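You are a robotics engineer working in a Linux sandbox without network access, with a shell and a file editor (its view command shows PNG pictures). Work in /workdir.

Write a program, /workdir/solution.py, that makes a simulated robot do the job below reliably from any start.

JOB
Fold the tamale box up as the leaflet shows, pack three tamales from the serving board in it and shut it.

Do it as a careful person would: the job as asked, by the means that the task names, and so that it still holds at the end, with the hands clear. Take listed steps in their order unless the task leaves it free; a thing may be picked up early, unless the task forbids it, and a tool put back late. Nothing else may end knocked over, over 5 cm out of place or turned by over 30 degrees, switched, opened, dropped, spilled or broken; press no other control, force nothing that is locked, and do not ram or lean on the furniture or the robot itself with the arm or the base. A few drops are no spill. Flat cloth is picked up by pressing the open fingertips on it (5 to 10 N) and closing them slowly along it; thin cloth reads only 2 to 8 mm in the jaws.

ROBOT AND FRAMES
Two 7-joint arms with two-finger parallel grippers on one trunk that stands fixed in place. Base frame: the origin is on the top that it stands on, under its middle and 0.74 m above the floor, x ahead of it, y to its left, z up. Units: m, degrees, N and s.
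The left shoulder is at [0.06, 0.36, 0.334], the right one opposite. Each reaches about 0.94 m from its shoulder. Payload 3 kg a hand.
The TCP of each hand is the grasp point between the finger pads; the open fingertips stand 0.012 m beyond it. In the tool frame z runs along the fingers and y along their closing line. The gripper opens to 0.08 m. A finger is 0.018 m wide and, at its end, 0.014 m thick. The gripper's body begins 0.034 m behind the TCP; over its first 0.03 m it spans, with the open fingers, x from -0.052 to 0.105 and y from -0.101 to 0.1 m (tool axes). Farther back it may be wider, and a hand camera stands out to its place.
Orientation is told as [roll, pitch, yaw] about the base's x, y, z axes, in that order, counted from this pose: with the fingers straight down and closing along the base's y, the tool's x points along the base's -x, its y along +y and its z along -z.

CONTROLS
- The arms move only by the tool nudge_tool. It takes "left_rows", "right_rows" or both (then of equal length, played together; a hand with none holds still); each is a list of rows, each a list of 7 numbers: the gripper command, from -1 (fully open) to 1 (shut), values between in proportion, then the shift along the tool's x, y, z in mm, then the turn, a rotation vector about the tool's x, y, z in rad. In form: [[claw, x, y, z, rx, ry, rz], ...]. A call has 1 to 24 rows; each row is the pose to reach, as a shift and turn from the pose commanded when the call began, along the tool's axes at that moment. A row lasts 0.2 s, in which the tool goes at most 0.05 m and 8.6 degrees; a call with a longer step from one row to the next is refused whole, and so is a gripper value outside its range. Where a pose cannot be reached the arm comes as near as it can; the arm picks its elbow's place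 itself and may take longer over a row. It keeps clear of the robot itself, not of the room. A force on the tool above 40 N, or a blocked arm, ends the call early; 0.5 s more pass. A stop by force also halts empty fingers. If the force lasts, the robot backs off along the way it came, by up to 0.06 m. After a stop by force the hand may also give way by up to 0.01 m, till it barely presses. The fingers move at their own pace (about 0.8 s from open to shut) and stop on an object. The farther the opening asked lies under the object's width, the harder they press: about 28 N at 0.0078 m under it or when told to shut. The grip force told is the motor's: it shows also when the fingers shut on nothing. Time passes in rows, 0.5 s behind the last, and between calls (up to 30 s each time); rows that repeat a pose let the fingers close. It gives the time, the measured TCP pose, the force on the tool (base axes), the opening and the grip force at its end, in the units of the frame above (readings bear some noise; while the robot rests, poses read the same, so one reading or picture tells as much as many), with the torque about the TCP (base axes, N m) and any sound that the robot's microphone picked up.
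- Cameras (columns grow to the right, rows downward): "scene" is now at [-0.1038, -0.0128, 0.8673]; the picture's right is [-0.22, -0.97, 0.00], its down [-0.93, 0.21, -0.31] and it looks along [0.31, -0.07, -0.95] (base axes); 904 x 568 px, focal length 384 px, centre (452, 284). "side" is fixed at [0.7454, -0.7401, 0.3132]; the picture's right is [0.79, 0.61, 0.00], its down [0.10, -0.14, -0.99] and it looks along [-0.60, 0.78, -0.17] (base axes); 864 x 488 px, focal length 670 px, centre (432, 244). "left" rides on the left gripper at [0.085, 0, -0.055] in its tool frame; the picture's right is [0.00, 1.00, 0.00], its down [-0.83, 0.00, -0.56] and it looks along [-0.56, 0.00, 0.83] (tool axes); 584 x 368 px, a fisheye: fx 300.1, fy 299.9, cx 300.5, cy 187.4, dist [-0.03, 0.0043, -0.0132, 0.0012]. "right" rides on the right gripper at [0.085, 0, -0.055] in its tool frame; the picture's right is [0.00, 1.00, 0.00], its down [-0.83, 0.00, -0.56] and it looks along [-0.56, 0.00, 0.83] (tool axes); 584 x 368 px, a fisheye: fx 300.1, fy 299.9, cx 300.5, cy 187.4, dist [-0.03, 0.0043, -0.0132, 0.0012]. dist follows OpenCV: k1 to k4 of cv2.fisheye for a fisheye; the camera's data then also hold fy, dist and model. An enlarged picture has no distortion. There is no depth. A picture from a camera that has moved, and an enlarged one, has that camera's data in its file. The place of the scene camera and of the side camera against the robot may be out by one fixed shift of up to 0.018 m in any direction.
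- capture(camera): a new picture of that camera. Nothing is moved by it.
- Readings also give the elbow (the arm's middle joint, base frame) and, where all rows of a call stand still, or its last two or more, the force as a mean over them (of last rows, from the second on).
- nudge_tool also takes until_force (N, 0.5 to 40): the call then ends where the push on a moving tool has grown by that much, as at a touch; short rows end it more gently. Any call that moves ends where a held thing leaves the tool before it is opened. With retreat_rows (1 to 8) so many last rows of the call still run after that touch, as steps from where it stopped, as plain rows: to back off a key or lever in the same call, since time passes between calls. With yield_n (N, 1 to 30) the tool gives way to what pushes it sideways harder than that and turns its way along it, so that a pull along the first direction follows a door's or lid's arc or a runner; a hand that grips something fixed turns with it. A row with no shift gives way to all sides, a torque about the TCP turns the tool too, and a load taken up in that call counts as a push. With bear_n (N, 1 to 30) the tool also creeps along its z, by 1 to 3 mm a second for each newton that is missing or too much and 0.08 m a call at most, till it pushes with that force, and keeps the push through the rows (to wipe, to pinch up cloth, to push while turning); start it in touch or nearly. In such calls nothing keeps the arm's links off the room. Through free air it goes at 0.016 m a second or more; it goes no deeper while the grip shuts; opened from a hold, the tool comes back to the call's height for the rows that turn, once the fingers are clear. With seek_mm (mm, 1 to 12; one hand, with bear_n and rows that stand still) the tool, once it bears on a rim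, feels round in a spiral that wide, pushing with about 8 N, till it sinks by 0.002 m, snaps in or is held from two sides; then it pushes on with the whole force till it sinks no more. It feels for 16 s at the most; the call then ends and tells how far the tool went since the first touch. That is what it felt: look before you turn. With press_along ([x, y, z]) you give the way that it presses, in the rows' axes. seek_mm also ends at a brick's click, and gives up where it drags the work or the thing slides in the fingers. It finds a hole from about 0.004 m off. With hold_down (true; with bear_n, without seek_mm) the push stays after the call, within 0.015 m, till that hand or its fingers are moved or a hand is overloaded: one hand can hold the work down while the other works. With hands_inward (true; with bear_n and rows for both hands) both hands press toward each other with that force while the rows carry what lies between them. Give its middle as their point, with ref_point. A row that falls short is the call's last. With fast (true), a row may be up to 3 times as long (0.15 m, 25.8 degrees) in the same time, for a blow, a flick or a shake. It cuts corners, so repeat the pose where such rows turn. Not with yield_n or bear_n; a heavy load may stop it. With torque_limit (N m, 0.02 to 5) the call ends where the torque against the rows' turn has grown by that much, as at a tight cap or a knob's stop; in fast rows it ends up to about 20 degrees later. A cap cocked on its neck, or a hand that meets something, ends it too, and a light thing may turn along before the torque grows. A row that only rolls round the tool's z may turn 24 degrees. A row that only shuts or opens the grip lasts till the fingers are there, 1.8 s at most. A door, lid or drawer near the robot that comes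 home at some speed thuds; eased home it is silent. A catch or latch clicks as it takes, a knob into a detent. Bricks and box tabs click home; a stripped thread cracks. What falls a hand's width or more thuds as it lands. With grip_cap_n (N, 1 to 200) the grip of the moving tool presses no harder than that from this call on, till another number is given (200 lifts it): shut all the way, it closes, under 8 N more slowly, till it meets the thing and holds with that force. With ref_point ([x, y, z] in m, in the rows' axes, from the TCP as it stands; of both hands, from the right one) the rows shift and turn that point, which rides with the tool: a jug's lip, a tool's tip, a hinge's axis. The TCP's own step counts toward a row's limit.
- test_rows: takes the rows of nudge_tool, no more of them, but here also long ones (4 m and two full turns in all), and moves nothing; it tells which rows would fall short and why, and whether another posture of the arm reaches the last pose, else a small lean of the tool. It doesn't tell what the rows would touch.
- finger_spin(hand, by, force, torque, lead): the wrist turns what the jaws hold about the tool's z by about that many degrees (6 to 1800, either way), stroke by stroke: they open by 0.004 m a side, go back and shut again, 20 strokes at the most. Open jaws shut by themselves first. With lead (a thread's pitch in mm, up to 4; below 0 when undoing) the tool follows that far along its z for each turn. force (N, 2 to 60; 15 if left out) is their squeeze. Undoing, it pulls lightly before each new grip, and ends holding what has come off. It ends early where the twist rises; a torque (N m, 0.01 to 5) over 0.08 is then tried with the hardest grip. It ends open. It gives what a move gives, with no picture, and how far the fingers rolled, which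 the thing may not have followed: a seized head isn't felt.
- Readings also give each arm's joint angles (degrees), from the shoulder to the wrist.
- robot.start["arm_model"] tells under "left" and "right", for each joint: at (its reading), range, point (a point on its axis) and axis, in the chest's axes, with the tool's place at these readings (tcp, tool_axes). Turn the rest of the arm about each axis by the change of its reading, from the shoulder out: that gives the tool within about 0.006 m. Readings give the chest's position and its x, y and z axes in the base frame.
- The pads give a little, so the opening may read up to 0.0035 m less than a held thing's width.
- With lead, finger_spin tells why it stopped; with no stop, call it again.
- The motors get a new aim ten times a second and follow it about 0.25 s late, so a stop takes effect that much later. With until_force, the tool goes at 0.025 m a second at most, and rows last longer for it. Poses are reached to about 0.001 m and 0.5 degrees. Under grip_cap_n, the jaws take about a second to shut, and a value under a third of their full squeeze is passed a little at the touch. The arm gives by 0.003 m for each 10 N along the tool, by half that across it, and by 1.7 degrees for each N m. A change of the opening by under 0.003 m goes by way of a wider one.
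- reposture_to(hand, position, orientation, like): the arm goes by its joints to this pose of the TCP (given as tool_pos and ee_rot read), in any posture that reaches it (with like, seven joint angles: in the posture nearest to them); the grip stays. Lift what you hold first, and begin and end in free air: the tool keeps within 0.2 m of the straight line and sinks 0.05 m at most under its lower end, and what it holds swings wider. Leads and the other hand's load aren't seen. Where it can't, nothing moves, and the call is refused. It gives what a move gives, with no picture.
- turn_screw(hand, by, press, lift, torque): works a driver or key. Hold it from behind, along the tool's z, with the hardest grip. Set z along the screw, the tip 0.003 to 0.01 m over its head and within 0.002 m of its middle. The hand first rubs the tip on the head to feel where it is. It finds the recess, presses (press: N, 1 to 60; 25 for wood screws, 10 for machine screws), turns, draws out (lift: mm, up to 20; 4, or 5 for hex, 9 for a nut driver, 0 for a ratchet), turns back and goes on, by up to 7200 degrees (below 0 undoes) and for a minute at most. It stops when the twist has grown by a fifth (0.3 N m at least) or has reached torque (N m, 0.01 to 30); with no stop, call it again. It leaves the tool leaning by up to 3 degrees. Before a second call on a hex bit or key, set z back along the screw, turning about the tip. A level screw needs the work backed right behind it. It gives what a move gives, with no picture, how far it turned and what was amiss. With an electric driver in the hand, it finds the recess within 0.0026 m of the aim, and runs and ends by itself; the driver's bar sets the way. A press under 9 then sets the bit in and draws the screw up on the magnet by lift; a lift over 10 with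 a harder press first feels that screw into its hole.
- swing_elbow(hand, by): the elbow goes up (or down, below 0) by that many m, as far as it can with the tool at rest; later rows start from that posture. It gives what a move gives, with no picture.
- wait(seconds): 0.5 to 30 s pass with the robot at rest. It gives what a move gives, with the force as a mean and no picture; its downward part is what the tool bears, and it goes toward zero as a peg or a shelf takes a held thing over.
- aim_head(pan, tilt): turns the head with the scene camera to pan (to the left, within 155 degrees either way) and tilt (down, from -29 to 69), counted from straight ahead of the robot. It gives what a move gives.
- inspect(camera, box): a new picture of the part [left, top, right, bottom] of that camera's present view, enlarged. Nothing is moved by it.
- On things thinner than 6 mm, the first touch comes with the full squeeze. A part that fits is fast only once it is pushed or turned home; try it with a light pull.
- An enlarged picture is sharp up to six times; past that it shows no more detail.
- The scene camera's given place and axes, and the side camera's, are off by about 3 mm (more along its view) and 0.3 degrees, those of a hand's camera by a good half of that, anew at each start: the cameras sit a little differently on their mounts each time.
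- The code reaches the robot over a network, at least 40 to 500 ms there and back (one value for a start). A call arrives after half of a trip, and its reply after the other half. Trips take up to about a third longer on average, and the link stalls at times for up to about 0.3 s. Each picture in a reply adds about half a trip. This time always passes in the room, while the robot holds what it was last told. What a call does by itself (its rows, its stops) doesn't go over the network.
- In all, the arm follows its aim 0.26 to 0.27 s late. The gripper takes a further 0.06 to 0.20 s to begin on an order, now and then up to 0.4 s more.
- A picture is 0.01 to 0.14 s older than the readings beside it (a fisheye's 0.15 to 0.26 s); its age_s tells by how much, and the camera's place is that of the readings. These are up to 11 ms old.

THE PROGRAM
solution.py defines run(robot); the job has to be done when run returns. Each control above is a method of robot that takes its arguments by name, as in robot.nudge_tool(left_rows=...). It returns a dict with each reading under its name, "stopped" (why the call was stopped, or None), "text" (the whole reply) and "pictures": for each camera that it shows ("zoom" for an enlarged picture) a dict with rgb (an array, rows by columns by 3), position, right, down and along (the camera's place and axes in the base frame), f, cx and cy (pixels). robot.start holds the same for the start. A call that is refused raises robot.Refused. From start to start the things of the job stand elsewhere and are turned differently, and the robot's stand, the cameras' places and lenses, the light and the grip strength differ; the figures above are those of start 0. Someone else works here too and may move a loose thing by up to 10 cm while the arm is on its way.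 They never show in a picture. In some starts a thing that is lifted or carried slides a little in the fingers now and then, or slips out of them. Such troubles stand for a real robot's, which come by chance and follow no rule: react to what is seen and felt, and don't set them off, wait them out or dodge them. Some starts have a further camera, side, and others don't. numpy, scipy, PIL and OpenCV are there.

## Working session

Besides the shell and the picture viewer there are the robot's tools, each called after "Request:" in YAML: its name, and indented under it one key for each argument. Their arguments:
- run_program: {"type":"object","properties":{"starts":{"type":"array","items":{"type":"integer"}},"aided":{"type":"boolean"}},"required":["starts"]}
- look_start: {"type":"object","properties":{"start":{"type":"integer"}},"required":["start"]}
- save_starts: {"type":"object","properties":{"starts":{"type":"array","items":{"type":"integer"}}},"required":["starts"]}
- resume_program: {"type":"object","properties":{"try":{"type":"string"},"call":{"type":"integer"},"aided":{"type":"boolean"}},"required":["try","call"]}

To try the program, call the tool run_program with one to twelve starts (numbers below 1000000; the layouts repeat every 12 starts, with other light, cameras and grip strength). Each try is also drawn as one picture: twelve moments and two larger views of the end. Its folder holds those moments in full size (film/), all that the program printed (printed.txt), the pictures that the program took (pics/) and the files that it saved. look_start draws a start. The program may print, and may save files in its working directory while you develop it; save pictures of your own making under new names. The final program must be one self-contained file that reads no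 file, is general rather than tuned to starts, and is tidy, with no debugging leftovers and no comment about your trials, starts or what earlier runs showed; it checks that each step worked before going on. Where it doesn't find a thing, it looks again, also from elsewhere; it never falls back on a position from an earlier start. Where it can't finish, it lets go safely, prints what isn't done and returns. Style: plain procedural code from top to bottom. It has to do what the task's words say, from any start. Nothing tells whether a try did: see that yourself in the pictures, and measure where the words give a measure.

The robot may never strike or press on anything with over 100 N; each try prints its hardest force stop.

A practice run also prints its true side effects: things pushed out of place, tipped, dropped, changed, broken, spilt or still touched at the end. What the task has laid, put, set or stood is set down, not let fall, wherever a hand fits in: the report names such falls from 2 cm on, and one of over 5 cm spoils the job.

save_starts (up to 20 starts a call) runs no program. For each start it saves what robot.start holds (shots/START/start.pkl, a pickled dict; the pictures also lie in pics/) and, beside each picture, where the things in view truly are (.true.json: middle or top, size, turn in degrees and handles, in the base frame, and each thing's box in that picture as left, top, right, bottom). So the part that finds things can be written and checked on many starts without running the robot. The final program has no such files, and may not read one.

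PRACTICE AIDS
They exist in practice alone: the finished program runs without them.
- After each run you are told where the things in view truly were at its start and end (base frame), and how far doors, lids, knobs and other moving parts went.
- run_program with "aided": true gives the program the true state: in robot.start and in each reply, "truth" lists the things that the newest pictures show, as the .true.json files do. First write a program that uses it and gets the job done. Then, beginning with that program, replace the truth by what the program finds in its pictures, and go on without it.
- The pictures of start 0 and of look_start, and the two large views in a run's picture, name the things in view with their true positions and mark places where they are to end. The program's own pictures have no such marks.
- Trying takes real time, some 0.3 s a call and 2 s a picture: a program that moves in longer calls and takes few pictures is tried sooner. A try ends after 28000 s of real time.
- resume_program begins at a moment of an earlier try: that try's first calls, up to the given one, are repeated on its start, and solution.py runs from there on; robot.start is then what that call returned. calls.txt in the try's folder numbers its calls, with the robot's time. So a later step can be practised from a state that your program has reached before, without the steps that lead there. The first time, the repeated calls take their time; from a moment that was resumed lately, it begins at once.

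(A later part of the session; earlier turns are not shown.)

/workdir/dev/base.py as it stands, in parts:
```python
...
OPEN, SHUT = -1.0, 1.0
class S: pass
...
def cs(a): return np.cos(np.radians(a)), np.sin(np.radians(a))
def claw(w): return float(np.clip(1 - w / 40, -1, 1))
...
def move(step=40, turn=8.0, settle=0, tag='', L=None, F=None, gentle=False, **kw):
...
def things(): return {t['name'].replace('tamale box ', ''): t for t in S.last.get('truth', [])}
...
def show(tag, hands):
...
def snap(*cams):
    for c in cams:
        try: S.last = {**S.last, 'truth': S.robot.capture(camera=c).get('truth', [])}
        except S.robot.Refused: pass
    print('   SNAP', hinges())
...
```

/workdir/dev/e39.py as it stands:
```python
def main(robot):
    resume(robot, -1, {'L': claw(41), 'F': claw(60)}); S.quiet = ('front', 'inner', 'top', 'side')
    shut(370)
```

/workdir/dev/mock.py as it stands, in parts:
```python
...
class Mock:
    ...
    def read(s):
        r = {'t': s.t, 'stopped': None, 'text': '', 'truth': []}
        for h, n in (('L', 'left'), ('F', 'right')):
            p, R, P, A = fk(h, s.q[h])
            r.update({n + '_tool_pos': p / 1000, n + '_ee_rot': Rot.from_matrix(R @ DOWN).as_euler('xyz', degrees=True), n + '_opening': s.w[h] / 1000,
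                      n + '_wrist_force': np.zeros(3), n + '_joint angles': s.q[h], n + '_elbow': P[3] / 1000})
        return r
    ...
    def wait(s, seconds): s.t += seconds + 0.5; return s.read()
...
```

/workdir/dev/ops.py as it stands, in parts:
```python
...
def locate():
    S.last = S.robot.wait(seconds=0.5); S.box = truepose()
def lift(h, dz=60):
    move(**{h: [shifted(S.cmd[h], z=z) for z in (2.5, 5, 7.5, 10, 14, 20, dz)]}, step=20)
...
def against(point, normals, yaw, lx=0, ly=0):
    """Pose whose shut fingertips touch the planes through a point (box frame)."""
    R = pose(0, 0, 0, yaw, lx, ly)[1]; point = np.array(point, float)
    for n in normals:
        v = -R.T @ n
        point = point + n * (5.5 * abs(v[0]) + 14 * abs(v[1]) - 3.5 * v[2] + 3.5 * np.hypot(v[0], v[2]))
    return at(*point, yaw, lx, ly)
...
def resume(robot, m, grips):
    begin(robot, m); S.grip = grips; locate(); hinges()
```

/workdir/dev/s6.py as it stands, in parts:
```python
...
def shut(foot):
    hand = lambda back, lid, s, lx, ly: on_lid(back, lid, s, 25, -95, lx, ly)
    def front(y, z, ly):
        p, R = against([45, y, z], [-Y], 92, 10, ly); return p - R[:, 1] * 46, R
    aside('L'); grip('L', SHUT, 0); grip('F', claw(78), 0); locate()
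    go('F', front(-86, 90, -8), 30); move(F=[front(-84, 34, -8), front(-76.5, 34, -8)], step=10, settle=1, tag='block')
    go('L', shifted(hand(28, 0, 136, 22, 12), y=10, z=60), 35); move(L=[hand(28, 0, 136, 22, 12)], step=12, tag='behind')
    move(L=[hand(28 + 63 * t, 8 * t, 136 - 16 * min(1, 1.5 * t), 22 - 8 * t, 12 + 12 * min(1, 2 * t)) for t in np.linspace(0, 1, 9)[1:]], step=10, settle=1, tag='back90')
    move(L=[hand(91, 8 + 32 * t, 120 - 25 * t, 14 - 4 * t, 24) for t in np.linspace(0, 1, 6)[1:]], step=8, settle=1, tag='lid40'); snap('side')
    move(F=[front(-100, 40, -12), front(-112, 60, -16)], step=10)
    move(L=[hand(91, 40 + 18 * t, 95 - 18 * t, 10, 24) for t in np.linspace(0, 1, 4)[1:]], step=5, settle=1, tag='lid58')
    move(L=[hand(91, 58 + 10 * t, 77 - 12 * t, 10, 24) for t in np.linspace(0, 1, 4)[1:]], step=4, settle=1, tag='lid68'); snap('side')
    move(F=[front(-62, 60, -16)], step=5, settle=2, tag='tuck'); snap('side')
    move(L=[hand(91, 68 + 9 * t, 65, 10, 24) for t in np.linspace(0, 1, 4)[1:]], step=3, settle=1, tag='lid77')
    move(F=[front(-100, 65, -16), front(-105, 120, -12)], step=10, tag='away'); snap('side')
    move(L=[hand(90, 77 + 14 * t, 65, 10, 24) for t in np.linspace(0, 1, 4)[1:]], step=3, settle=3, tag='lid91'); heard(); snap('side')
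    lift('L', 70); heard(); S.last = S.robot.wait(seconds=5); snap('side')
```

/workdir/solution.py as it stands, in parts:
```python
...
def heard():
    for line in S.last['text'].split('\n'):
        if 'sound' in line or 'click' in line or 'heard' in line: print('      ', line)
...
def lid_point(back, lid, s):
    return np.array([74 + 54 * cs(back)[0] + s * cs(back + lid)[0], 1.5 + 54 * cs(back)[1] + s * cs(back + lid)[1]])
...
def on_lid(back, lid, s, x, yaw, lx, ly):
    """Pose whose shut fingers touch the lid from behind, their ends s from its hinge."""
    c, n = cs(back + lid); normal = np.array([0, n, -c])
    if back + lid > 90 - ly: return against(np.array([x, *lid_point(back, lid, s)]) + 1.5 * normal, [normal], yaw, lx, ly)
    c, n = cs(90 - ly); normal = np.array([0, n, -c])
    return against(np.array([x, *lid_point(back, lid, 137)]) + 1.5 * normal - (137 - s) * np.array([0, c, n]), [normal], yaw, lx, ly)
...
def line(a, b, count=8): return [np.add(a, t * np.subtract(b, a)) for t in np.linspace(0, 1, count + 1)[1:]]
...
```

```bash
cd /workdir; python3 dev/mont.py 2 800 runs/074_start7/pics/362_side.png runs/074_start7/pics/367_side.png runs/074_start7/pics/369_side.png runs/074_start7/pics/374_side.png; cat dev/s1.py dev/s2.py dev/s3.py dev/s4.py dev/s5.py dev/e32.py dev/e37.py dev/e38.py
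```

```text
ASIDE = {'L': (335, 190, 270, -20, 15), 'F': (335, -230, 190, 30, 12)}
def aside(h): go(h, pose(*ASIDE[h]), 30, 'aside')
def sides(foot):
    move(**{h: [(np.r_[S.cmd[h][0][:2], 330], S.cmd[h][1])] for h in 'LF'})
    move(F=[pose(330, -260, 300, 30)]); move(L=[pose(330, 20, 300, -20), pose(280, 0, 130, -20)], tag='pre'); go('L', pose(280, 20, 130, -20, 10), 25); aside('L')
    move(F=[pose(250, -60, 200, 20), pose(170, 70, 100, 20)], tag='pre'); go('F', pose(170, 70, 100, 20), 20); locate()
    fetch([min(165, foot - 185), 115, 10])
    grip('F', OPEN, 0); go('F', at(-55, -5, 60, 15), 25)
    rest_on('F', -55, -5, 15)
    grip('L', SHUT, 0); go('L', at(165, 5, 100, 0, 15), 37)
    raise_flap('L', (86.5, 5), X, 52, (0, 0, 0), (0, 28, 0), 14, 85)
    aside('L'); lift('F', 90); aside('F'); locate()
    pinch('L', 1, -45, -90, 20, 0, 14, 72, 16); tilt(26)
    carry([min(227, foot - 125), 135, 11]); release(); aside('L'); locate()
    grip('F', SHUT, 0); go('F', at(-143, -15, 80, 0, 15), 30); move(F=[at(-153, -15, 30, 0, 15)], tag='come')
    grip('L', claw(36), 0); go('L', at(70, -10, 90, -30, 10), 35)
    rest_on('L', 58, -10, -30)
    raise_flap('F', (-86.5, -15), -X, 52, (0, 15, 0), (0, -4, 0), 14, 118, 155)
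    go('F', pose(130, 0, 110, 30, 15), 20); aside('F'); lift('L', 25); move(L=[at(65, -35, 95, -45, 12)]); locate()
def ears(foot):
    pinch('L', 1, 48, -90, 4, 10, 6, 72, 22, -40)
    carry([foot - 170, 88, -3], 0)
    fold_ear('F', 1, -1, 114, (93, -13, -12), 20)
    carry([foot - 142, 150, 16], 8)
    fold_ear('F', -1, -1, 132, (93, -8, -12), 8)
    go('F', at(-20, -150, 100, 45, -5, -5), 10)
    carry([foot - 143, 132, 16], 0)
def P(x, y, z, w=0, lx=0, ly=0, yaw=0):
    """Pose that has the outer corner of the finger on the box's side at a point."""
    p, R = at(x, y, z, yaw, lx, ly); return p - R[:, 1] * (w / 2 + 14), R, claw(w)
def front_up(x, push=5):
    go('F', P(x, -196, 60)[:2], 10)
    move(F=[P(x, -196, 12)], step=18, settle=1); move(F=[P(x, -196, 3)], step=3, settle=2)
    offset = tip('F')[2] - 3
    move(F=[P(x, -196, -0.6 - offset)], step=0.6, settle=2, tag='land', gentle=True)
    low = 0.7 - min(offset, 1.0) * 0.5; y = -183 + push / 3
    move(F=[P(x, -196, low), P(x, -196, low), P(x, y, low)], step=1.0, settle=3, tag='push')
    for k in range(3):
        miss = push + force('F')[1]
        if miss < 1 or hasattr(S, 'mock'): break
        y += min(miss / 2, 3); move(F=[P(x, y, low)], step=1.0, settle=2, tag='push')
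    curl = lambda a: P(x, y + 109 - 51.5 * cs(a)[0] - 7 * cs(1.85 * a)[0] - 50.5 * cs(2.6 * a)[0] + a / 8, low + 51.5 * cs(a)[1] + 7 * cs(1.85 * a)[1] + 49 * cs(2.6 * a)[1])
    move(F=[curl(a) for a in np.arange(1, 14.5, 1)], settle=1, tag='arc')
    move(F=[P(x, -150, 52), P(x, -130, 55)], step=4, settle=1, tag='B')
def J(x, y, z, w, lx=0, ly=0):
    """Pose that has the inner corner of the outer finger at a point."""
    p, R = at(x, y, z, 0, lx, ly); return p + R[:, 1] * w / 2, R, claw(w)
def front_second(x):
    move(F=[P(x, -160, 56), P(x, -190, 55), J(x, -190, 55, 72), J(x, -184, 14, 66)], step=10, settle=1, tag='drop')
    move(F=[J(x, -125.5 - 57 * cs(a)[0] - 1.5, 57 * cs(a)[1] - 18, 57 * cs(a)[0] * 1.2) for a in np.arange(35, 91, 5)], step=6, settle=4, tag='pinch')
    print(reading('F', 'opening'))
    hold = lambda a: (*at(x, -75.5 - 51.5 * cs(a)[0], 39 + 51.5 * cs(a)[1]), SHUT)
    for a0 in (0, 45): move(F=[hold(a) for a in np.arange(a0 + 5, a0 + 46, 5)], step=6, settle=2, tag='lift')
    move(F=[J(x, -85, 90, 25), J(x, -105, 90, 45), J(x, -130, 95, 70), J(x, -150, 120, 70), P(x, -160, 115), P(x, -160, 50)], step=12, settle=1, tag='round')
def roll(x0, x):
    for p in ((x0, -100, 52, 0, 0, -6), (x0 * 0.5 + x * 0.5, -74, 62, 12, -3, -12), (x, -54, 68, 28, -7, -15), (x, -36, 66, 32, -7, -15), (x, -24, 58, 42, -7, -15), (x, -22, 44, 43, -7, -12), (x, -26, 32, 38, -7, -8),
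              (x, -32, 22, 31, -7, -4), (x, -42, 18, 21, -7, 0), (x, -53, 18, 9, -7, 0)):
        move(F=[P(*p)], step=4, settle=2, tag=f'r{p[1]},{p[2]}'); heard()
        if p[1] in (-36, -22): snap('left')
def heard():
    for line in S.last['text'].split('\n'):
        if 'sound' in line or 'click' in line or 'heard' in line: print('      ', line)
def back_ears(foot):
    aside('F'); carry([min(190, foot - 150), -20, 5]); release(); aside('L'); locate()
    S.ly = -4; pinch('F', 1, -45, 90, 45, 0, 0, 50, 24)
    carry([*S.box, 45]); carry([283, -145, 33, 45])
    fold_ear('L', 1, 1, 114, (-90, -12, 12), 30, 160)
    carry([295, -118, 28, 45])
    fold_ear('L', -1, 1, 132, (-90, -12, 12), 31, 160)
    aside('L'); carry([176, -22, -3, 45]); carry([176, -22, -3]); release(); S.ly = 0; locate()
def near_wing(foot):
    grip('L', SHUT, 0); grip('F', SHUT, 0); hold = (-50, 16, -15)
    go('F', at(0, 40, 130, 80, 5, -5), 35)
    go('L', at(60, 208, 80, *hold), 29); rest_on('L', 60, 208, *hold)
    go('F', against([-131, 206, 80], [-X, Z], 90, 0, 2), 38)
    raise_flap('F', (-82, 206), -X, 44, (90, 0, 2), (90, -28, 4), 7, 118, 172, 12)
def far_wing(foot):
    lift('L', 70); aside('L'); locate()
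    go('F', at(-50, 200, 80, 52, -2, -16), 39); rest_on('F', -50, 200, 52, -2, -16)
    go('L', against([131, 202, 80], [X, Z], 0, 3, -5), 14)
    raise_flap('L', (82, 202), X, 44, (0, 3, -5), (0, 28, -5), 14, 118, 172, 4)
def lid_point(back, lid, s):
    return np.array([74 + 54 * cs(back)[0] + s * cs(back + lid)[0], 1.5 + 54 * cs(back)[1] + s * cs(back + lid)[1]])
def on_flap(back, flap, r, w, x=-45, slant=0, lid=0):
    a = back + lid + flap; y, z = lid_point(back, lid, 137) + r * np.array(cs(a))
    p, R = at(x, y, z, -180, 0, 90 - a); turned = R @ rot(Y, slant)
    return p + 12 * (R[:, 2] - turned[:, 2]), turned, claw(w)
def both(goal, lid_hand, count=8, **kw):
    h, s, y, yaw, r = S.hold; start = np.r_[S.box, S.up, S.pitch]; F = []; L = []
    for t in np.linspace(0, 1, count + 1)[1:]:
        now = start + t * (np.array(goal) - start); S.box, S.up, S.pitch = now[:3], now[3], now[4]
        F.append(wall_pose(s, y, r, 0, yaw)); L.append(lid_hand(t))
    move(F=F, L=L, step=10, turn=3, settle=2, **kw)
def tuck_flap(foot, skip=0):
  if not skip:
    lift('F', 70); aside('L'); go('F', at(60, 0, 130, 80, 5, 5), 40); locate()
    S.ly = -9; pinch('F', 1, -45, 90, 45, 0, 0, 50, 24, via=(25, 25, 0))
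    carry([*S.box, 45]); carry([290, -140, 20, 50]); carry([340, -300, 20, 75]); carry([340, -310, 20, 110, 42])
    grip('L', claw(60), 0); go('L', on_flap(-2, 0, 80, 60)[:2], 53)
    move(L=[on_flap(-2, 0, 20, 60)], step=10, settle=1); snap('right')
    move(L=[on_flap(-2, 0, 20, w) for w in (45, 30, 15, 5)], settle=3, tag='flapgrip')
  if 1:
    both([340, -295, 20, 100, 20], lambda t: on_flap(0, 60 * t, 20, 5), tag='flap60')
    both([340, -285, 20, 85, -5], lambda t: on_flap(0, 60 + 60 * t, 20, 5), tag='flap120'); snap('side')
    move(L=[on_flap(0, a, 20, 5) for a in np.linspace(120, 60, 7)[1:]], step=10, turn=4, tag='flapback')
def news():
    print('    ', round(1000 * reading('F', 'opening'), 1), reading('F', 'grasp_force'), {k: S.last[k] for k in S.last if k not in S.keys and 'allow' not in k})
def main(robot):
    resume(robot, -1, {'L': SHUT, 'F': claw(11)}); x = -45; S.cmd['L'] = shifted(S.cmd['L'], z=-2.1); S.keys = set(S.last)
    grip('F', SHUT, 4, tag='shut'); news()
    for k in range(4): move(F=[shifted(S.cmd['F'], z=-2.5)], step=1.5, settle=2, tag='down'); news()
    grip('F', claw(30), 3, tag='open'); news(); lift('F', 70); snap('left')
def main(robot):
    resume(robot, -1, {'L': SHUT, 'F': claw(30)}); S.hold = ('L', 1, 48, -90, 22); S.lean = 0
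    S.cmd['L'] = shifted(S.cmd['L'], z=2); S.quiet = ('front', 'inner', 'top', 'side')
    back_ears(370); near_wing(370); far_wing(370); tuck_flap(370); back_up(370); pack(370); shut(370)
def main(robot):
    resume(robot, -1, {'L': claw(5), 'F': SHUT}); S.box = np.array([340, -310, 20.0]); S.up = 110; S.pitch = 42; S.ly = -9; S.lean = 0; S.hold = ('F', 1, -45, 90, 24); S.quiet = ('front', 'inner', 'top', 'side')
    tuck_flap(370, 1); back_up(370); pack(370); shut(370)
```

View /tmp/m.png

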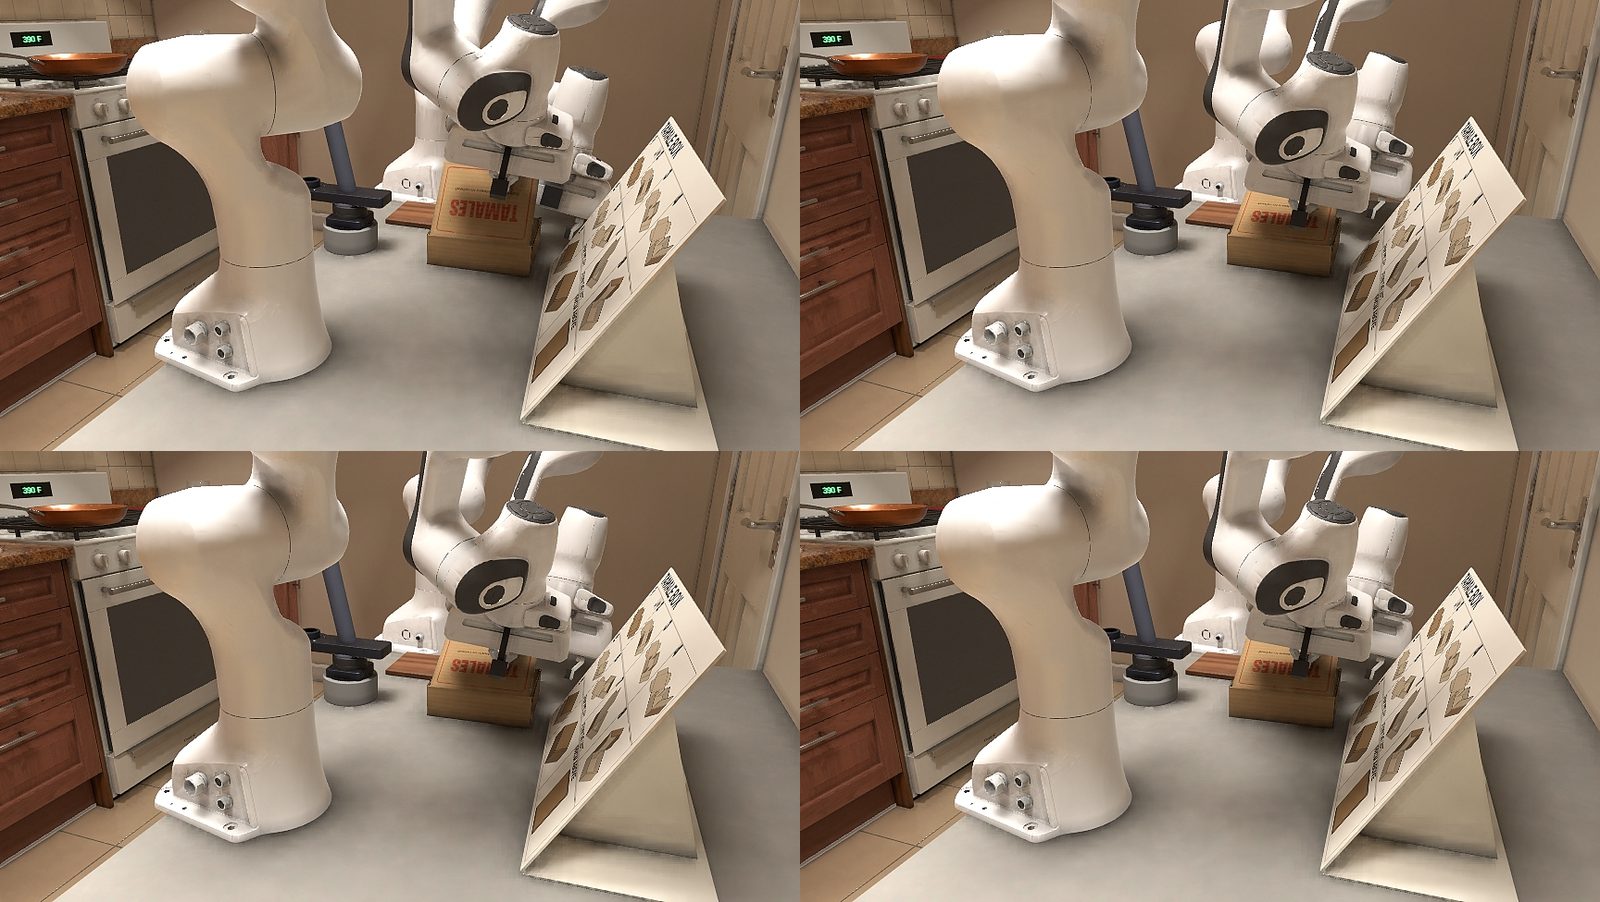

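```bash
cd /workdir; grep -n "" runs/074_start7/calls.txt | tail -32 | cut -c1-150; python3 - <<'E'
import re
s=open('dev/s6.py').read()
i=s.index("    move(F=[front(-100, 40, -12)")
s=s[:i]+'''    move(F=[front(-100, 40, -12), front(-112, 84, -16)], step=10)
    move(L=[hand(91, 40 + 18 * t, 95 - 18 * t, 10, 24) for t in np.linspace(0, 1, 4)[1:]], step=5, settle=1, tag='lid58')
    move(L=[hand(91, 58 + 10 * t, 77 - 12 * t, 10, 24) for t in np.linspace(0, 1, 4)[1:]], step=4, settle=1, tag='lid68')
    def tuck(lid, flap, r):
        c, n = cs(91 + lid + flap); y, z = lid_point(91, lid, 137) + r * np.array([c, n]) + 1.5 * np.array([n, -c]); return front(y, z - 2.5, -16)
    move(F=[tuck(68, a, 28) for a in (50, 62, 75, 88, 102)], step=5, settle=2, tag='tuck'); show('both', 'L'); snap('side', 'left')
    move(L=[hand(91, a, 65, 10, 24) for a in (70, 72, 74, 76)], F=[tuck(a, 102 - (a - 68) * 0.5, 28 - (a - 68)) for a in (70, 72, 74, 76)], step=3, settle=1, tag='lid76')
    move(F=[front(-100, 68, -16), front(-105, 120, -12)], step=10, tag='away'); snap('side', 'left')
    move(L=[hand(90, 77 + 14 * t, 65, 10, 24) for t in np.linspace(0, 1, 4)[1:]], step=3, settle=3, tag='lid91', until_force=20); heard(); snap('side', 'left')
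    lift('L', 70); heard(); S.last = S.robot.wait(seconds=5); snap('side', 'left')
'''
open('dev/s6.py','w').write(s)
E
cat dev/base.py dev/ops.py dev/s[1-6].py dev/e39.py > solution.py
```

```text
282:282 648.7 s nudge_tool
283:283 651.6 s nudge_tool
284:284 654.1 s nudge_tool
285:285 655.8 s nudge_tool
286:286 657.8 s nudge_tool
287:287 659.4 s nudge_tool
288:288 661.5 s nudge_tool
289:289 661.6 s capture
290:290 662.8 s wait
291:291 667.2 s reposture_to
292:292 668.4 s nudge_tool
293:293 669.6 s nudge_tool
294:294 670.8 s wait
295:295 674.0 s reposture_to
296:296 676.2 s nudge_tool
297:297 679.1 s reposture_to
298:298 680.9 s nudge_tool
299:299 684.1 s nudge_tool
300:300 687.2 s nudge_tool
301:301 690.0 s nudge_tool
302:302 690.1 s capture
303:303 692.0 s nudge_tool
304:304 694.6 s nudge_tool
305:305 696.7 s nudge_tool
306:306 696.8 s capture
307:307 699.9 s nudge_tool
308:308 700.0 s capture
309:309 701.9 s nudge_tool
310:310 703.9 s nudge_tool
311:311 705.9 s nudge_tool
312:312 707.9 s nudge_tool
313:313 708.0 s capture
```

Request:
resume_program:
  try: "073_start7"
  call: 289
  aided: true

```text
start 7: the program ran to its end; ended at 717 s after 30 calls; force stops 0; side effects: tamale box lid is still touched; picture: runs/075_start7/film.png
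truly, at the start (base frame, m): tamale box middle [0.139, -0.133, 0.002], turned 174.0 degrees; tamale middle [0.146, 0.195, 0.022], turned -180.0 degrees; tamale box inside top [0.139, -0.135, 0.003], turned 174.0 degrees; tamale middle [0.228, 0.195, 0.022], turned -175.0 degrees; tamale middle [0.064, 0.195, 0.022], turned 175.0 degrees; box leaflet middle [0.466, -0.182, 0.133], turned -87.0 degrees; door lever middle [0.772, 0.612, 0.281], turned to -0.0 degrees (shut 0.0, open 40.0); tamale box left front ear middle [0.261, -0.045, 0.002], turned to -0.0 degrees (shut 90.0, open 0.0); serving board middle [0.146, 0.195, 0.006], turned -90.0 degrees; tamale box left side middle [0.252, -0.144, 0.002], turned to -0.0 degrees (shut 90.0, open 0.0)
truly, at the end (base frame, m): tamale box middle [0.243, 0.038, 0.002], turned -179.0 degrees; tamale middle [0.299, 0.038, 0.013], turned -178.0 degrees; tamale middle [0.187, 0.035, 0.013], turned -179.0 degrees; tamale middle [0.243, 0.038, 0.013], turned -179.0 degrees; tamale box lid middle [0.244, 0.008, 0.099], turned to 58.0 degrees (shut 90.0, open 0.0); tamale box lid flap middle [0.243, 0.083, 0.142], turned to 46.5 degrees (shut 90.0, open 0.0); tamale box left lid wing middle [0.324, 0.025, 0.086], turned to 94.9 degrees (shut 90.0, open 0.0); tamale box wall top middle [0.243, 0.109, 0.055], turned to 83.1 degrees (shut 90.0, open 0.0); tamale box right lid wing middle [0.162, 0.023, 0.086], turned to 92.3 degrees (shut 90.0, open 0.0); tamale box left side middle [0.33, 0.039, 0.028], turned to 89.1 degrees (shut 90.0, open 0.0); tamale box left back ear middle [0.302, -0.032, 0.028], turned to 90.3 degrees (shut 90.0, open 0.0); tamale box back wall middle [0.244, -0.04, 0.028], turned to 81.4 degrees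 (shut 90.0, open 0.0); tamale box inner wall middle [0.243, 0.105, 0.029], turned to 96.1 degrees (shut 90.0, open 0.0); tamale box front wall middle [0.243, 0.112, 0.028], turned to 89.5 degrees (shut 90.0, open 0.0); tamale box right back ear middle [0.187, -0.033, 0.029], turned to 90.0 degrees (shut 90.0, open 0.0); tamale box right side middle [0.156, 0.037, 0.028], turned to 88.9 degrees (shut 90.0, open 0.0)
truly, parts that move: door lever turns from 0 (shut) to 40 (open) degrees: -0 at the start, -0 to -0 on the way, -0 at the end; tamale box left front ear turns from 90 (shut) to 0 (open) degrees: -0 at the start, -0 to 89.6 on the way, 89.6 at the end; tamale box left side turns from 90 (shut) to 0 (open) degrees: -0 at the start, -0 to 89.3 on the way, 89.1 at the end; tamale box wall top turns from 90 (shut) to 0 (open) degrees: 83.2 at the start, 83.1 to 83.2 on the way, 83.1 at the end; tamale box inner wall turns from 90 (shut) to 0 (open) degrees: 95.9 at the start, 95.9 to 96.1 on the way, 96.1 at the end; tamale box front wall turns from 90 (shut) to 0 (open) degrees: 89.5 at the start, 89.5 to 89.5 on the way, 89.5 at the end; tamale box left back ear turns from 90 (shut) to 0 (open) degrees: 99.2 at the start, 90.3 to 99.2 on the way, 90.3 at the end; tamale box right back ear turns from 90 (shut) to 0 (open) degrees: 99.2 at the start, 90 to 99.2 on the way, 90 at the end
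aside t=667 L=[83.9 235.4 270.3] e=[0.1 0.3 0.3] f=[0.1 0.2 0.0] q4,5=151,-20  | back=32 Fbe=99 Fwg=95 lid=3 lidflap=61 Nbe=99 Nwg=92 box=[243.0 -42.0 -2.0]
block t=676 F=[90.6 -84.5 25.7] e=[0.3 -0.6 -0.5] f=[-0.1 -0.0 -0.3] q4,5=155,-53  | Fbe=99 Fwg=95 lidflap=61 box=[243.0 -42.0 -2.0]
behind t=681 L=[25.5 253.1 89.4] e=[0.5 0.4 1.4] f=[-0.6 -0.1 1.4] q4,5=169,-22  | Fbe=99 Fwg=95 lid=3 lidflap=69 Nwg=92 box=[243.0 -42.0 -2.0]
back90 t=687 L=[25.9 63.9 175.7] e=[0.9 0.5 0.2] f=[-0.0 0.8 -0.1] q4,5=162,-10  | Fbe=99 Fwg=95 lid=10 lidflap=62 Nwg=92 box=[243.0 -43.0 -2.0]
lid40 t=690 L=[24.6 15.9 131.1] e=[-0.4 0.5 -0.2] f=[-0.3 1.0 0.7] q4,5=158,-5  | back=91 Fbe=99 Fwg=95 lid=40 lidflap=62 Nwg=92 box=[243.0 -43.0 -2.0]
   SNAP back=91 Fbe=99 Fwg=95 lid=40 lidflap=62 Nwg=92 box=[243.0 -43.0 -2.0]
lid58 t=695 L=[25.5 9.2 100.4] e=[0.5 -0.1 1.5] f=[0.2 0.3 1.5] q4,5=156,-5  | back=91 Fbe=99 Fwg=95 lid=57 lidflap=62 Nwg=92 box=[243.0 -43.0 -2.0]
lid68 t=697 L=[25.9 12.9 82.3] e=[0.9 -0.9 -0.3] f=[1.2 -0.5 2.0] q4,5=156,-5  | back=90 Fbe=99 Fwg=95 lid=69 lidflap=61 Nwg=92 box=[243.0 -43.0 -2.0]
tuck t=701 F=[89.4 -67.8 67.3] e=[-1.0 -0.3 0.2] f=[0.2 -1.9 1.0] q4,5=159,-45  | back=87 Fbe=95 Fwg=95 lid=75 lidflap=82 Nwg=92 box=[243.0 -38.0 -1.0]
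both t=701 L=[25.5 13.4 82.0] e=[0.5 -0.4 -0.6] f=[-0.2 0.9 0.6] q4,5=156,-5  | back=87 Fbe=95 Fwg=95 lid=75 lidflap=82 Nwg=92 box=[243.0 -38.0 -1.0]
   SNAP back=87 Fbe=95 Fwg=95 lid=75 lidflap=82 Nwg=92 box=[243.0 -38.0 -1.0]
lid76 t=703 L=[25.7 12.1 79.7] e=[0.7 1.3 4.9] f=[-5.6 6.9 22.7] q4,5=156,-5 F=[90.1 -72.3 57.1] e=[-0.2 -1.8 0.7] f=[-0.7 -8.2 5.6] q4,5=159,-46  | back=88 Fbe=94 Fwg=95 lid=74 lidflap=84 Nwg=92 box=[244.0 -38.0 -1.0]
away t=706 F=[91.7 -111.6 113.1] e=[1.4 0.5 0.8] f=[-0.3 1.2 -0.4] q4,5=163,-41  | back=88 Fbe=94 Fwg=95 lid=81 lidflap=62 Nwg=92 box=[244.0 -38.0 -1.0]
   SNAP back=88 Fbe=94 Fwg=95 lid=81 lidflap=62 Nwg=92 box=[244.0 -38.0 -1.0]
lid91 t=708 L=[26.0 9.3 63.6] e=[1.0 0.4 3.1] f=[0.3 0.1 10.8] q4,5=154,-6  | back=88 Fbe=91 Fwg=95 lid=89 lidflap=26 Nbe=91 box=[244.0 -38.0 -1.0]
   SNAP back=88 Fbe=91 Fwg=95 lid=89 lidflap=25 Nbe=91 box=[244.0 -38.0 -1.0]
   SNAP back=81 Fbe=90 Fwg=95 lid=58 lidflap=46 Nwg=92 box=[243.0 -38.0 -1.0]
```

```bash
cd /workdir; sed -n 300,306p runs/075_start7/calls.txt; cat > dev/e40.py <<'E'
def main(robot):
    resume(robot, -1, {'L': SHUT, 'F': claw(78)}); S.quiet = ('front', 'inner', 'top', 'side')
    hand = lambda back, lid, s, lx, ly: on_lid(back, lid, s, 25, -95, lx, ly)
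    def front(y, z, ly):
        p, R = against([45, y, z], [-Y], 92, 10, ly); return p - R[:, 1] * 46, R
    def tuck(lid, flap, r):
        c, n = cs(90 + lid + flap); y, z = lid_point(90, lid, 137) + r * np.array([c, n]) + 1.5 * np.array([n, -c]); return front(y, z - 2.5, -16)
    behind = lambda y, z: against([25, y, z], [Y], -95, 10, 24)
    move(F=[front(-125, 100, -16)], step=10)
    move(L=[hand(91, 55, 50, 10, 24), behind(70, 80), behind(92, 66), behind(90, 40), behind(75.5, 38)], step=5, settle=2, tag='stopper'); snap('left')
    locate(); lid = things()['lid']['now']; flap = things()['lid flap']['now']
    move(F=[tuck(lid, flap - 20, 28)], step=10, tag='ready')
    move(F=[tuck(lid, a, 28) for a in np.linspace(flap - 10, 80, 3)], step=5, settle=2, tag='tuck80')
    move(F=[tuck(a, b, 28) for a, b in line((lid, 80), (67, 104), 4)], step=4, settle=2, tag='tuck104'); snap('left')
    move(F=[tuck(a, b, 28) for a, b in line((67, 104), (74.5, 102), 3)], step=4, settle=2, tag='tuck75'); snap('left')
    move(L=[behind(90, 42), behind(90, 75), hand(90, 60, 65, 10, 24), hand(90, 75, 65, 10, 24)], step=6, settle=1, tag='onlid')
    move(F=[front(-100, 68, -16), front(-105, 120, -12)], step=10, tag='away'); snap('left')
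    move(L=[hand(90, 77 + 14 * t, 65, 10, 24) for t in np.linspace(0, 1, 4)[1:]], step=3, settle=3, tag='lid91', until_force=20); heard(); snap('side', 'left')
    lift('L', 70); heard(); S.last = S.robot.wait(seconds=5); snap('side', 'left')
E
cat dev/base.py dev/ops.py dev/s[1-6].py dev/e40.py > solution.py
```

```text
300 687.1 s nudge_tool
301 690.0 s nudge_tool
302 690.1 s capture
303 692.4 s nudge_tool
304 695.0 s nudge_tool
305 697.1 s nudge_tool
306 701.1 s nudge_tool
```

Request:
resume_program:
  try: "075_start7"
  call: 305
  aided: true

```text
start 7: the program crashed; ended at 708 s after 6 calls; force stops 0; side effects: tamale box lid is still touched; picture: runs/076_start7/film.png
truly, at the start (base frame, m): tamale box middle [0.139, -0.133, 0.002], turned 174.0 degrees; tamale middle [0.146, 0.195, 0.022], turned -180.0 degrees; tamale box inside top [0.139, -0.135, 0.003], turned 174.0 degrees; tamale middle [0.228, 0.195, 0.022], turned -175.0 degrees; tamale middle [0.064, 0.195, 0.022], turned 175.0 degrees; box leaflet middle [0.466, -0.182, 0.133], turned -87.0 degrees; door lever middle [0.772, 0.612, 0.281], turned to -0.0 degrees (shut 0.0, open 40.0); tamale box left front ear middle [0.261, -0.045, 0.002], turned to -0.0 degrees (shut 90.0, open 0.0); serving board middle [0.146, 0.195, 0.006], turned -90.0 degrees; tamale box left side middle [0.252, -0.144, 0.002], turned to -0.0 degrees (shut 90.0, open 0.0)
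truly, at the end (base frame, m): tamale box middle [0.238, 0.062, 0.002], turned -176.0 degrees; tamale middle [0.294, 0.066, 0.013], turned -175.0 degrees; tamale box inside top [0.238, 0.06, 0.003], turned -176.0 degrees; tamale middle [0.182, 0.056, 0.013], turned -176.0 degrees; tamale middle [0.238, 0.062, 0.013], turned -176.0 degrees; tamale box back wall middle [0.244, -0.024, 0.025], turned to 63.6 degrees (shut 90.0, open 0.0); tamale box left back ear middle [0.301, -0.001, 0.028], turned to 95.8 degrees (shut 90.0, open 0.0); tamale box lid middle [0.244, -0.014, 0.115], turned to 44.1 degrees (shut 90.0, open 0.0); tamale box right back ear middle [0.186, -0.01, 0.029], turned to 94.3 degrees (shut 90.0, open 0.0); tamale box left lid wing middle [0.322, 0.011, 0.112], turned to 95.2 degrees (shut 90.0, open 0.0); tamale box wall top middle [0.233, 0.133, 0.055], turned to 83.1 degrees (shut 90.0, open 0.0); tamale box left side middle [0.325, 0.068, 0.028], turned to 89.2 degrees (shut 90.0, open 0.0); tamale box front wall middle [0.233, 0.136, 0.028], turned to 89.5 degrees (shut 90.0, open 0.0); tamale box inner wall middle [0.233, 0.129, 0.029], turned to 96.1 degrees (shut 90.0, open 0.0); tamale box right lid wing middle [0.161, 0.0, 0.112], turned to 92.3 degrees (shut 90.0, open 0.0); tamale box lid flap middle [0.241, 0.028, 0.185], turned to 61.4 degrees (shut 90.0, open 0.0)
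truly, parts that move: door lever turns from 0 (shut) to 40 (open) degrees: -0 at the start, -0 to -0 on the way, -0 at the end; tamale box left front ear turns from 90 (shut) to 0 (open) degrees: -0 at the start, -0 to 89.6 on the way, 89.6 at the end; tamale box left side turns from 90 (shut) to 0 (open) degrees: -0 at the start, -0 to 89.3 on the way, 89.2 at the end; tamale box wall top turns from 90 (shut) to 0 (open) degrees: 83.2 at the start, 83.1 to 83.2 on the way, 83.1 at the end; tamale box inner wall turns from 90 (shut) to 0 (open) degrees: 95.9 at the start, 95.9 to 96.1 on the way, 96.1 at the end; tamale box front wall turns from 90 (shut) to 0 (open) degrees: 89.5 at the start, 89.5 to 89.5 on the way, 89.5 at the end; tamale box left back ear turns from 90 (shut) to 0 (open) degrees: 99.2 at the start, 95.8 to 99.2 on the way, 95.8 at the end; tamale box right back ear turns from 90 (shut) to 0 (open) degrees: 99.2 at the start, 94.3 to 99.2 on the way, 94.3 at the end
stopper t=707 L=[24.7 83.7 37.9] e=[-0.3 0.1 -0.1] f=[0.1 0.3 0.2] q4,5=162,-9  | back=64 Fbe=96 Fwg=95 lid=44 Nbe=94 Nwg=92 box=[238.0 -62.0 -4.0]
   SNAP back=64 Fbe=96 Fwg=95 lid=44 Nbe=94 Nwg=92 box=[238.0 -62.0 -4.0]
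Traceback (most recent call last):
  File "solution.py", line 140, in run
    try: main(robot)
         ~~~~^^^^^^^
  File "solution.py", line 462, in main
    locate(); lid = things()['lid']['now']; flap = things()['lid flap']['now']
                                                   ~~~~~~~~^^^^^^^^^^^^
KeyError: 'lid flap'
```

```bash
cd /workdir; cat > dev/e40.py <<'E'
def main(robot):
    resume(robot, -1, {'L': SHUT, 'F': claw(78)}); S.quiet = ('front', 'inner', 'top', 'side', 'wing', 'ear')
    hand = lambda back, lid, s, lx, ly: on_lid(back, lid, s, 25, -95, lx, ly)
    def front(y, z, ly):
        p, R = against([45, y, z], [-Y], 92, 10, ly); return p - R[:, 1] * 46, R
    def tuck(lid, flap, r):
        c, n = cs(90 + lid + flap); y, z = lid_point(90, lid, 137) + r * np.array([c, n]) + 1.5 * np.array([n, -c]); return front(y, z - 2.5, -16)
    move(L=[hand(90, 58 + 8 * t, 77 - 37 * t, 10, 24) for t in np.linspace(0, 1, 4)[1:]], step=4, settle=1, tag='lid66')
    move(F=[tuck(66, 45, 33)], step=10, tag='ready'); snap('left')
    for a, r in ((62, 33), (75, 31), (88, 29), (98, 28), (106, 28)):
        move(F=[tuck(66, a, r)], L=[S.cmd['L']], step=4, settle=2, tag=f'tuck{a}')
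    snap('left')
    for a in (69, 72, 75):
        move(F=[tuck(a, 106 - (a - 66) * 0.6, 28)], L=[hand(90, a, 40, 10, 24)], step=3, settle=2, tag=f'lid{a}')
    snap('left')
    move(L=[hand(90, 79, 40, 10, 24)], step=1, settle=1, tag='lid79', until_force=15)
    move(F=[front(-100, 68, -16), front(-105, 120, -12)], step=10, tag='away'); snap('left')
    move(L=[hand(90, 79 + 12 * t, 40 + 25 * t, 10, 24) for t in np.linspace(0, 1, 4)[1:]], step=3, settle=3, tag='lid91', until_force=20); heard(); snap('side', 'left')
    lift('L', 70); heard(); S.last = S.robot.wait(seconds=5); snap('side', 'left')
E
cat dev/base.py dev/ops.py dev/s[1-6].py dev/e40.py > solution.py
```

```text
(no output)
```

Request:
resume_program:
  try: "075_start7"
  call: 304
  aided: true

```text
start 7: the program ran to its end; ended at 730 s after 24 calls; force stops 0; side effects: tamale box lid is still touched; picture: runs/077_start7/film.png
truly, at the start (base frame, m): tamale box middle [0.139, -0.133, 0.002], turned 174.0 degrees; tamale middle [0.146, 0.195, 0.022], turned -180.0 degrees; tamale box inside top [0.139, -0.135, 0.003], turned 174.0 degrees; tamale middle [0.228, 0.195, 0.022], turned -175.0 degrees; tamale middle [0.064, 0.195, 0.022], turned 175.0 degrees; box leaflet middle [0.466, -0.182, 0.133], turned -87.0 degrees; door lever middle [0.772, 0.612, 0.281], turned to -0.0 degrees (shut 0.0, open 40.0); tamale box left front ear middle [0.261, -0.045, 0.002], turned to -0.0 degrees (shut 90.0, open 0.0); serving board middle [0.146, 0.195, 0.006], turned -90.0 degrees; tamale box left side middle [0.252, -0.144, 0.002], turned to -0.0 degrees (shut 90.0, open 0.0)
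truly, at the end (base frame, m): tamale box middle [0.241, 0.058, 0.002], turned -177.0 degrees; tamale middle [0.297, 0.062, 0.013], turned -176.0 degrees; tamale box inside top [0.241, 0.056, 0.003], turned -177.0 degrees; tamale middle [0.185, 0.054, 0.013], turned -176.0 degrees; tamale middle [0.241, 0.059, 0.013], turned -176.0 degrees; tamale box lid middle [0.244, 0.019, 0.104], turned to 56.1 degrees (shut 90.0, open 0.0); tamale box lid flap middle [0.24, 0.088, 0.153], turned to 48.8 degrees (shut 90.0, open 0.0); tamale box left lid wing middle [0.323, 0.041, 0.092], turned to 94.7 degrees (shut 90.0, open 0.0); tamale box right lid wing middle [0.162, 0.031, 0.092], turned to 92.3 degrees (shut 90.0, open 0.0); tamale box wall top middle [0.237, 0.129, 0.055], turned to 83.4 degrees (shut 90.0, open 0.0); tamale box left back ear middle [0.303, -0.009, 0.029], turned to 90.4 degrees (shut 90.0, open 0.0); tamale box back wall middle [0.246, -0.022, 0.028], turned to 76.9 degrees (shut 90.0, open 0.0); tamale box left side middle [0.328, 0.063, 0.028], turned to 89.1 degrees (shut 90.0, open 0.0); tamale box front wall middle [0.237, 0.132, 0.028], turned to 89.5 degrees (shut 90.0, open 0.0); tamale box inner wall middle [0.237, 0.125, 0.029], turned to 95.8 degrees (shut 90.0, open 0.0); tamale box right back ear middle [0.188, -0.016, 0.029], turned to 90.2 degrees (shut 90.0, open 0.0)
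truly, parts that move: door lever turns from 0 (shut) to 40 (open) degrees: -0 at the start, -0 to -0 on the way, -0 at the end; tamale box left front ear turns from 90 (shut) to 0 (open) degrees: -0 at the start, -0 to 90.1 on the way, 89.6 at the end; tamale box left side turns from 90 (shut) to 0 (open) degrees: -0 at the start, -0 to 89.3 on the way, 89.1 at the end; tamale box wall top turns from 90 (shut) to 0 (open) degrees: 83.2 at the start, 83.1 to 83.4 on the way, 83.4 at the end; tamale box inner wall turns from 90 (shut) to 0 (open) degrees: 95.9 at the start, 95.8 to 96.1 on the way, 95.8 at the end; tamale box front wall turns from 90 (shut) to 0 (open) degrees: 89.5 at the start, 89.5 to 90.5 on the way, 89.5 at the end; tamale box left back ear turns from 90 (shut) to 0 (open) degrees: 99.2 at the start, 89.3 to 99.2 on the way, 90.4 at the end; tamale box right back ear turns from 90 (shut) to 0 (open) degrees: 99.2 at the start, 89.3 to 99.2 on the way, 90.2 at the end
-1.0 4.1] q4,5=159,-7  | back=86 lid=72 lidflap=61 box=[243.0 -43.0 -2.0]
ready t=701 F=[89.6 -89.2 90.6] e=[-0.7 0.0 -0.1] f=[-0.2 0.7 -0.1] q4,5=163,-44  | back=86 lid=72 lidflap=61 box=[243.0 -43.0 -2.0]
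   SNAP back=86 lid=72 lidflap=61 box=[243.0 -43.0 -2.0]
tuck62 t=703 L=[26.4 39.4 74.1] e=[1.4 0.4 -1.1] f=[0.2 -1.1 3.5] q4,5=159,-7 F=[89.3 -84.4 82.7] e=[-1.1 0.4 0.7] f=[-0.0 -0.3 0.2] q4,5=162,-44  | back=86 lid=72 lidflap=61 box=[243.0 -43.0 -2.0]
tuck75 t=704 L=[26.5 39.5 74.0] e=[1.5 0.5 -1.2] f=[-0.2 -1.2 3.3] q4,5=159,-7 F=[90.8 -77.8 78.8] e=[0.5 0.7 0.8] f=[-0.3 -0.2 -0.1] q4,5=161,-44  | back=86 lid=73 lidflap=65 box=[243.0 -42.0 -2.0]
tuck88 t=706 L=[26.5 39.9 73.6] e=[1.5 0.9 -1.6] f=[-0.1 0.0 3.7] q4,5=159,-7 F=[90.2 -70.7 77.8] e=[-0.2 1.3 2.1] f=[0.3 -1.2 0.4] q4,5=160,-44  | back=86 lid=73 lidflap=78 box=[243.0 -42.0 -2.0]
tuck98 t=707 L=[26.4 40.0 72.7] e=[1.4 1.0 -2.5] f=[-0.1 1.0 0.9] q4,5=159,-7 F=[89.4 -66.8 75.7] e=[-0.9 0.3 1.1] f=[-0.0 -1.6 0.5] q4,5=160,-44  | back=86 lid=75 lidflap=83 box=[243.0 -41.0 -2.0]
tuck106 t=708 L=[26.5 40.3 72.9] e=[1.5 1.3 -2.3] f=[-0.3 2.2 0.9] q4,5=159,-7 F=[89.5 -63.2 75.0] e=[-0.9 0.1 1.3] f=[-0.2 -3.8 2.0] q4,5=160,-44  | back=86 lid=76 lidflap=82 box=[244.0 -39.0 -1.0]
   SNAP back=86 lid=76 lidflap=82 box=[244.0 -39.0 -1.0]
lid69 t=710 L=[26.4 39.5 72.5] e=[1.4 1.4 -1.1] f=[1.4 5.0 2.5] q4,5=159,-7 F=[89.2 -66.3 68.2] e=[-1.1 -0.8 1.2] f=[0.2 -5.3 4.0] q4,5=160,-45  | back=86 lid=76 lidflap=83 box=[244.0 -39.0 -1.0]
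lid72 t=712 L=[26.6 37.8 72.4] e=[1.6 0.5 0.4] f=[0.1 5.9 6.3] q4,5=159,-7 F=[89.7 -68.2 62.6] e=[-0.7 -0.9 2.5] f=[0.4 -10.0 5.7] q4,5=159,-45  | back=88 lid=74 lidflap=87 box=[244.0 -38.0 -1.0]
lid75 t=713 L=[26.5 35.9 72.5] e=[1.5 -0.6 2.2] f=[-1.3 4.5 11.1] q4,5=158,-7 F=[90.2 -70.0 54.7] e=[-0.2 -1.3 1.6] f=[-0.2 -9.2 4.8] q4,5=159,-47  | back=90 lid=71 lidflap=92 box=[244.0 -38.0 -1.0]
   SNAP back=90 lid=71 lidflap=92 box=[244.0 -38.0 -1.0]
lid79 t=715 L=[26.5 36.0 72.3] e=[1.5 0.3 4.3] f=[-2.2 3.6 22.1] q4,5=158,-7  | back=90 lid=70 lidflap=92 box=[244.0 -38.0 -1.0]
away t=718 F=[90.0 -112.0 113.4] e=[-0.3 0.1 1.1] f=[-0.1 -0.5 0.1] q4,5=164,-41  | back=90 lid=82 lidflap=59 box=[243.0 -38.0 -1.0]
   SNAP back=90 lid=82 lidflap=59 box=[243.0 -38.0 -1.0]
lid91 t=721 L=[25.4 10.4 62.7] e=[0.4 1.5 2.2] f=[-0.6 5.6 12.7] q4,5=155,-5  | back=91 lid=86 box=[242.0 -57.0 -3.0]
   SNAP back=91 lid=86 box=[242.0 -57.0 -3.0]
   SNAP back=77 lid=56 lidflap=49 box=[241.0 -58.0 -3.0]
```

```bash
cd /workdir; cat > dev/e40.py <<'E'
def main(robot):
    resume(robot, -1, {'L': SHUT, 'F': claw(78)}); S.quiet = ('front', 'inner', 'top', 'side', 'wing', 'ear')
    hand = lambda back, lid, s, lx, ly: on_lid(back, lid, s, 25, -95, lx, ly)
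    def front(y, z, ly):
        p, R = against([45, y, z], [-Y], 92, 10, ly); return p - R[:, 1] * 46, R
    def tuck(lid, flap, r):
        c, n = cs(91 + lid + flap); y, z = lid_point(91, lid, 137) + r * np.array([c, n]) + 1.5 * np.array([n, -c]); return front(y, z - 2.5, -16)
    move(L=[hand(91, 62, 75, 10, 24)], step=4, settle=1, tag='lid62')
    move(F=[tuck(62, 45, 36)], step=10, tag='ready')
    for a, r in ((62, 36), (75, 31), (88, 28), (98, 26), (108, 25)):
        move(F=[tuck(62, a, r)], L=[S.cmd['L']], step=4, settle=2, tag=f'tuck{a}')
    snap('left')
    for a in (66, 70, 73, 76):
        move(F=[tuck(a, 108 - (a - 62) * 0.3, 25)], L=[hand(91, a, 75, 10, 24)], step=3, settle=2, tag=f'lid{a}')
    snap('left')
    move(F=[front(-100, 68, -16), front(-105, 120, -12)], step=10, tag='away'); snap('left')
    move(L=[hand(91, 76 + 15 * t, 75, 10, 24) for t in np.linspace(0, 1, 4)[1:]], step=3, settle=3, tag='lid91', until_force=20); heard(); snap('side', 'left')
    lift('L', 70); heard(); S.last = S.robot.wait(seconds=5); snap('side', 'left')
E
cat dev/base.py dev/ops.py dev/s[1-6].py dev/e40.py > solution.py
```

```text
(no output)
```

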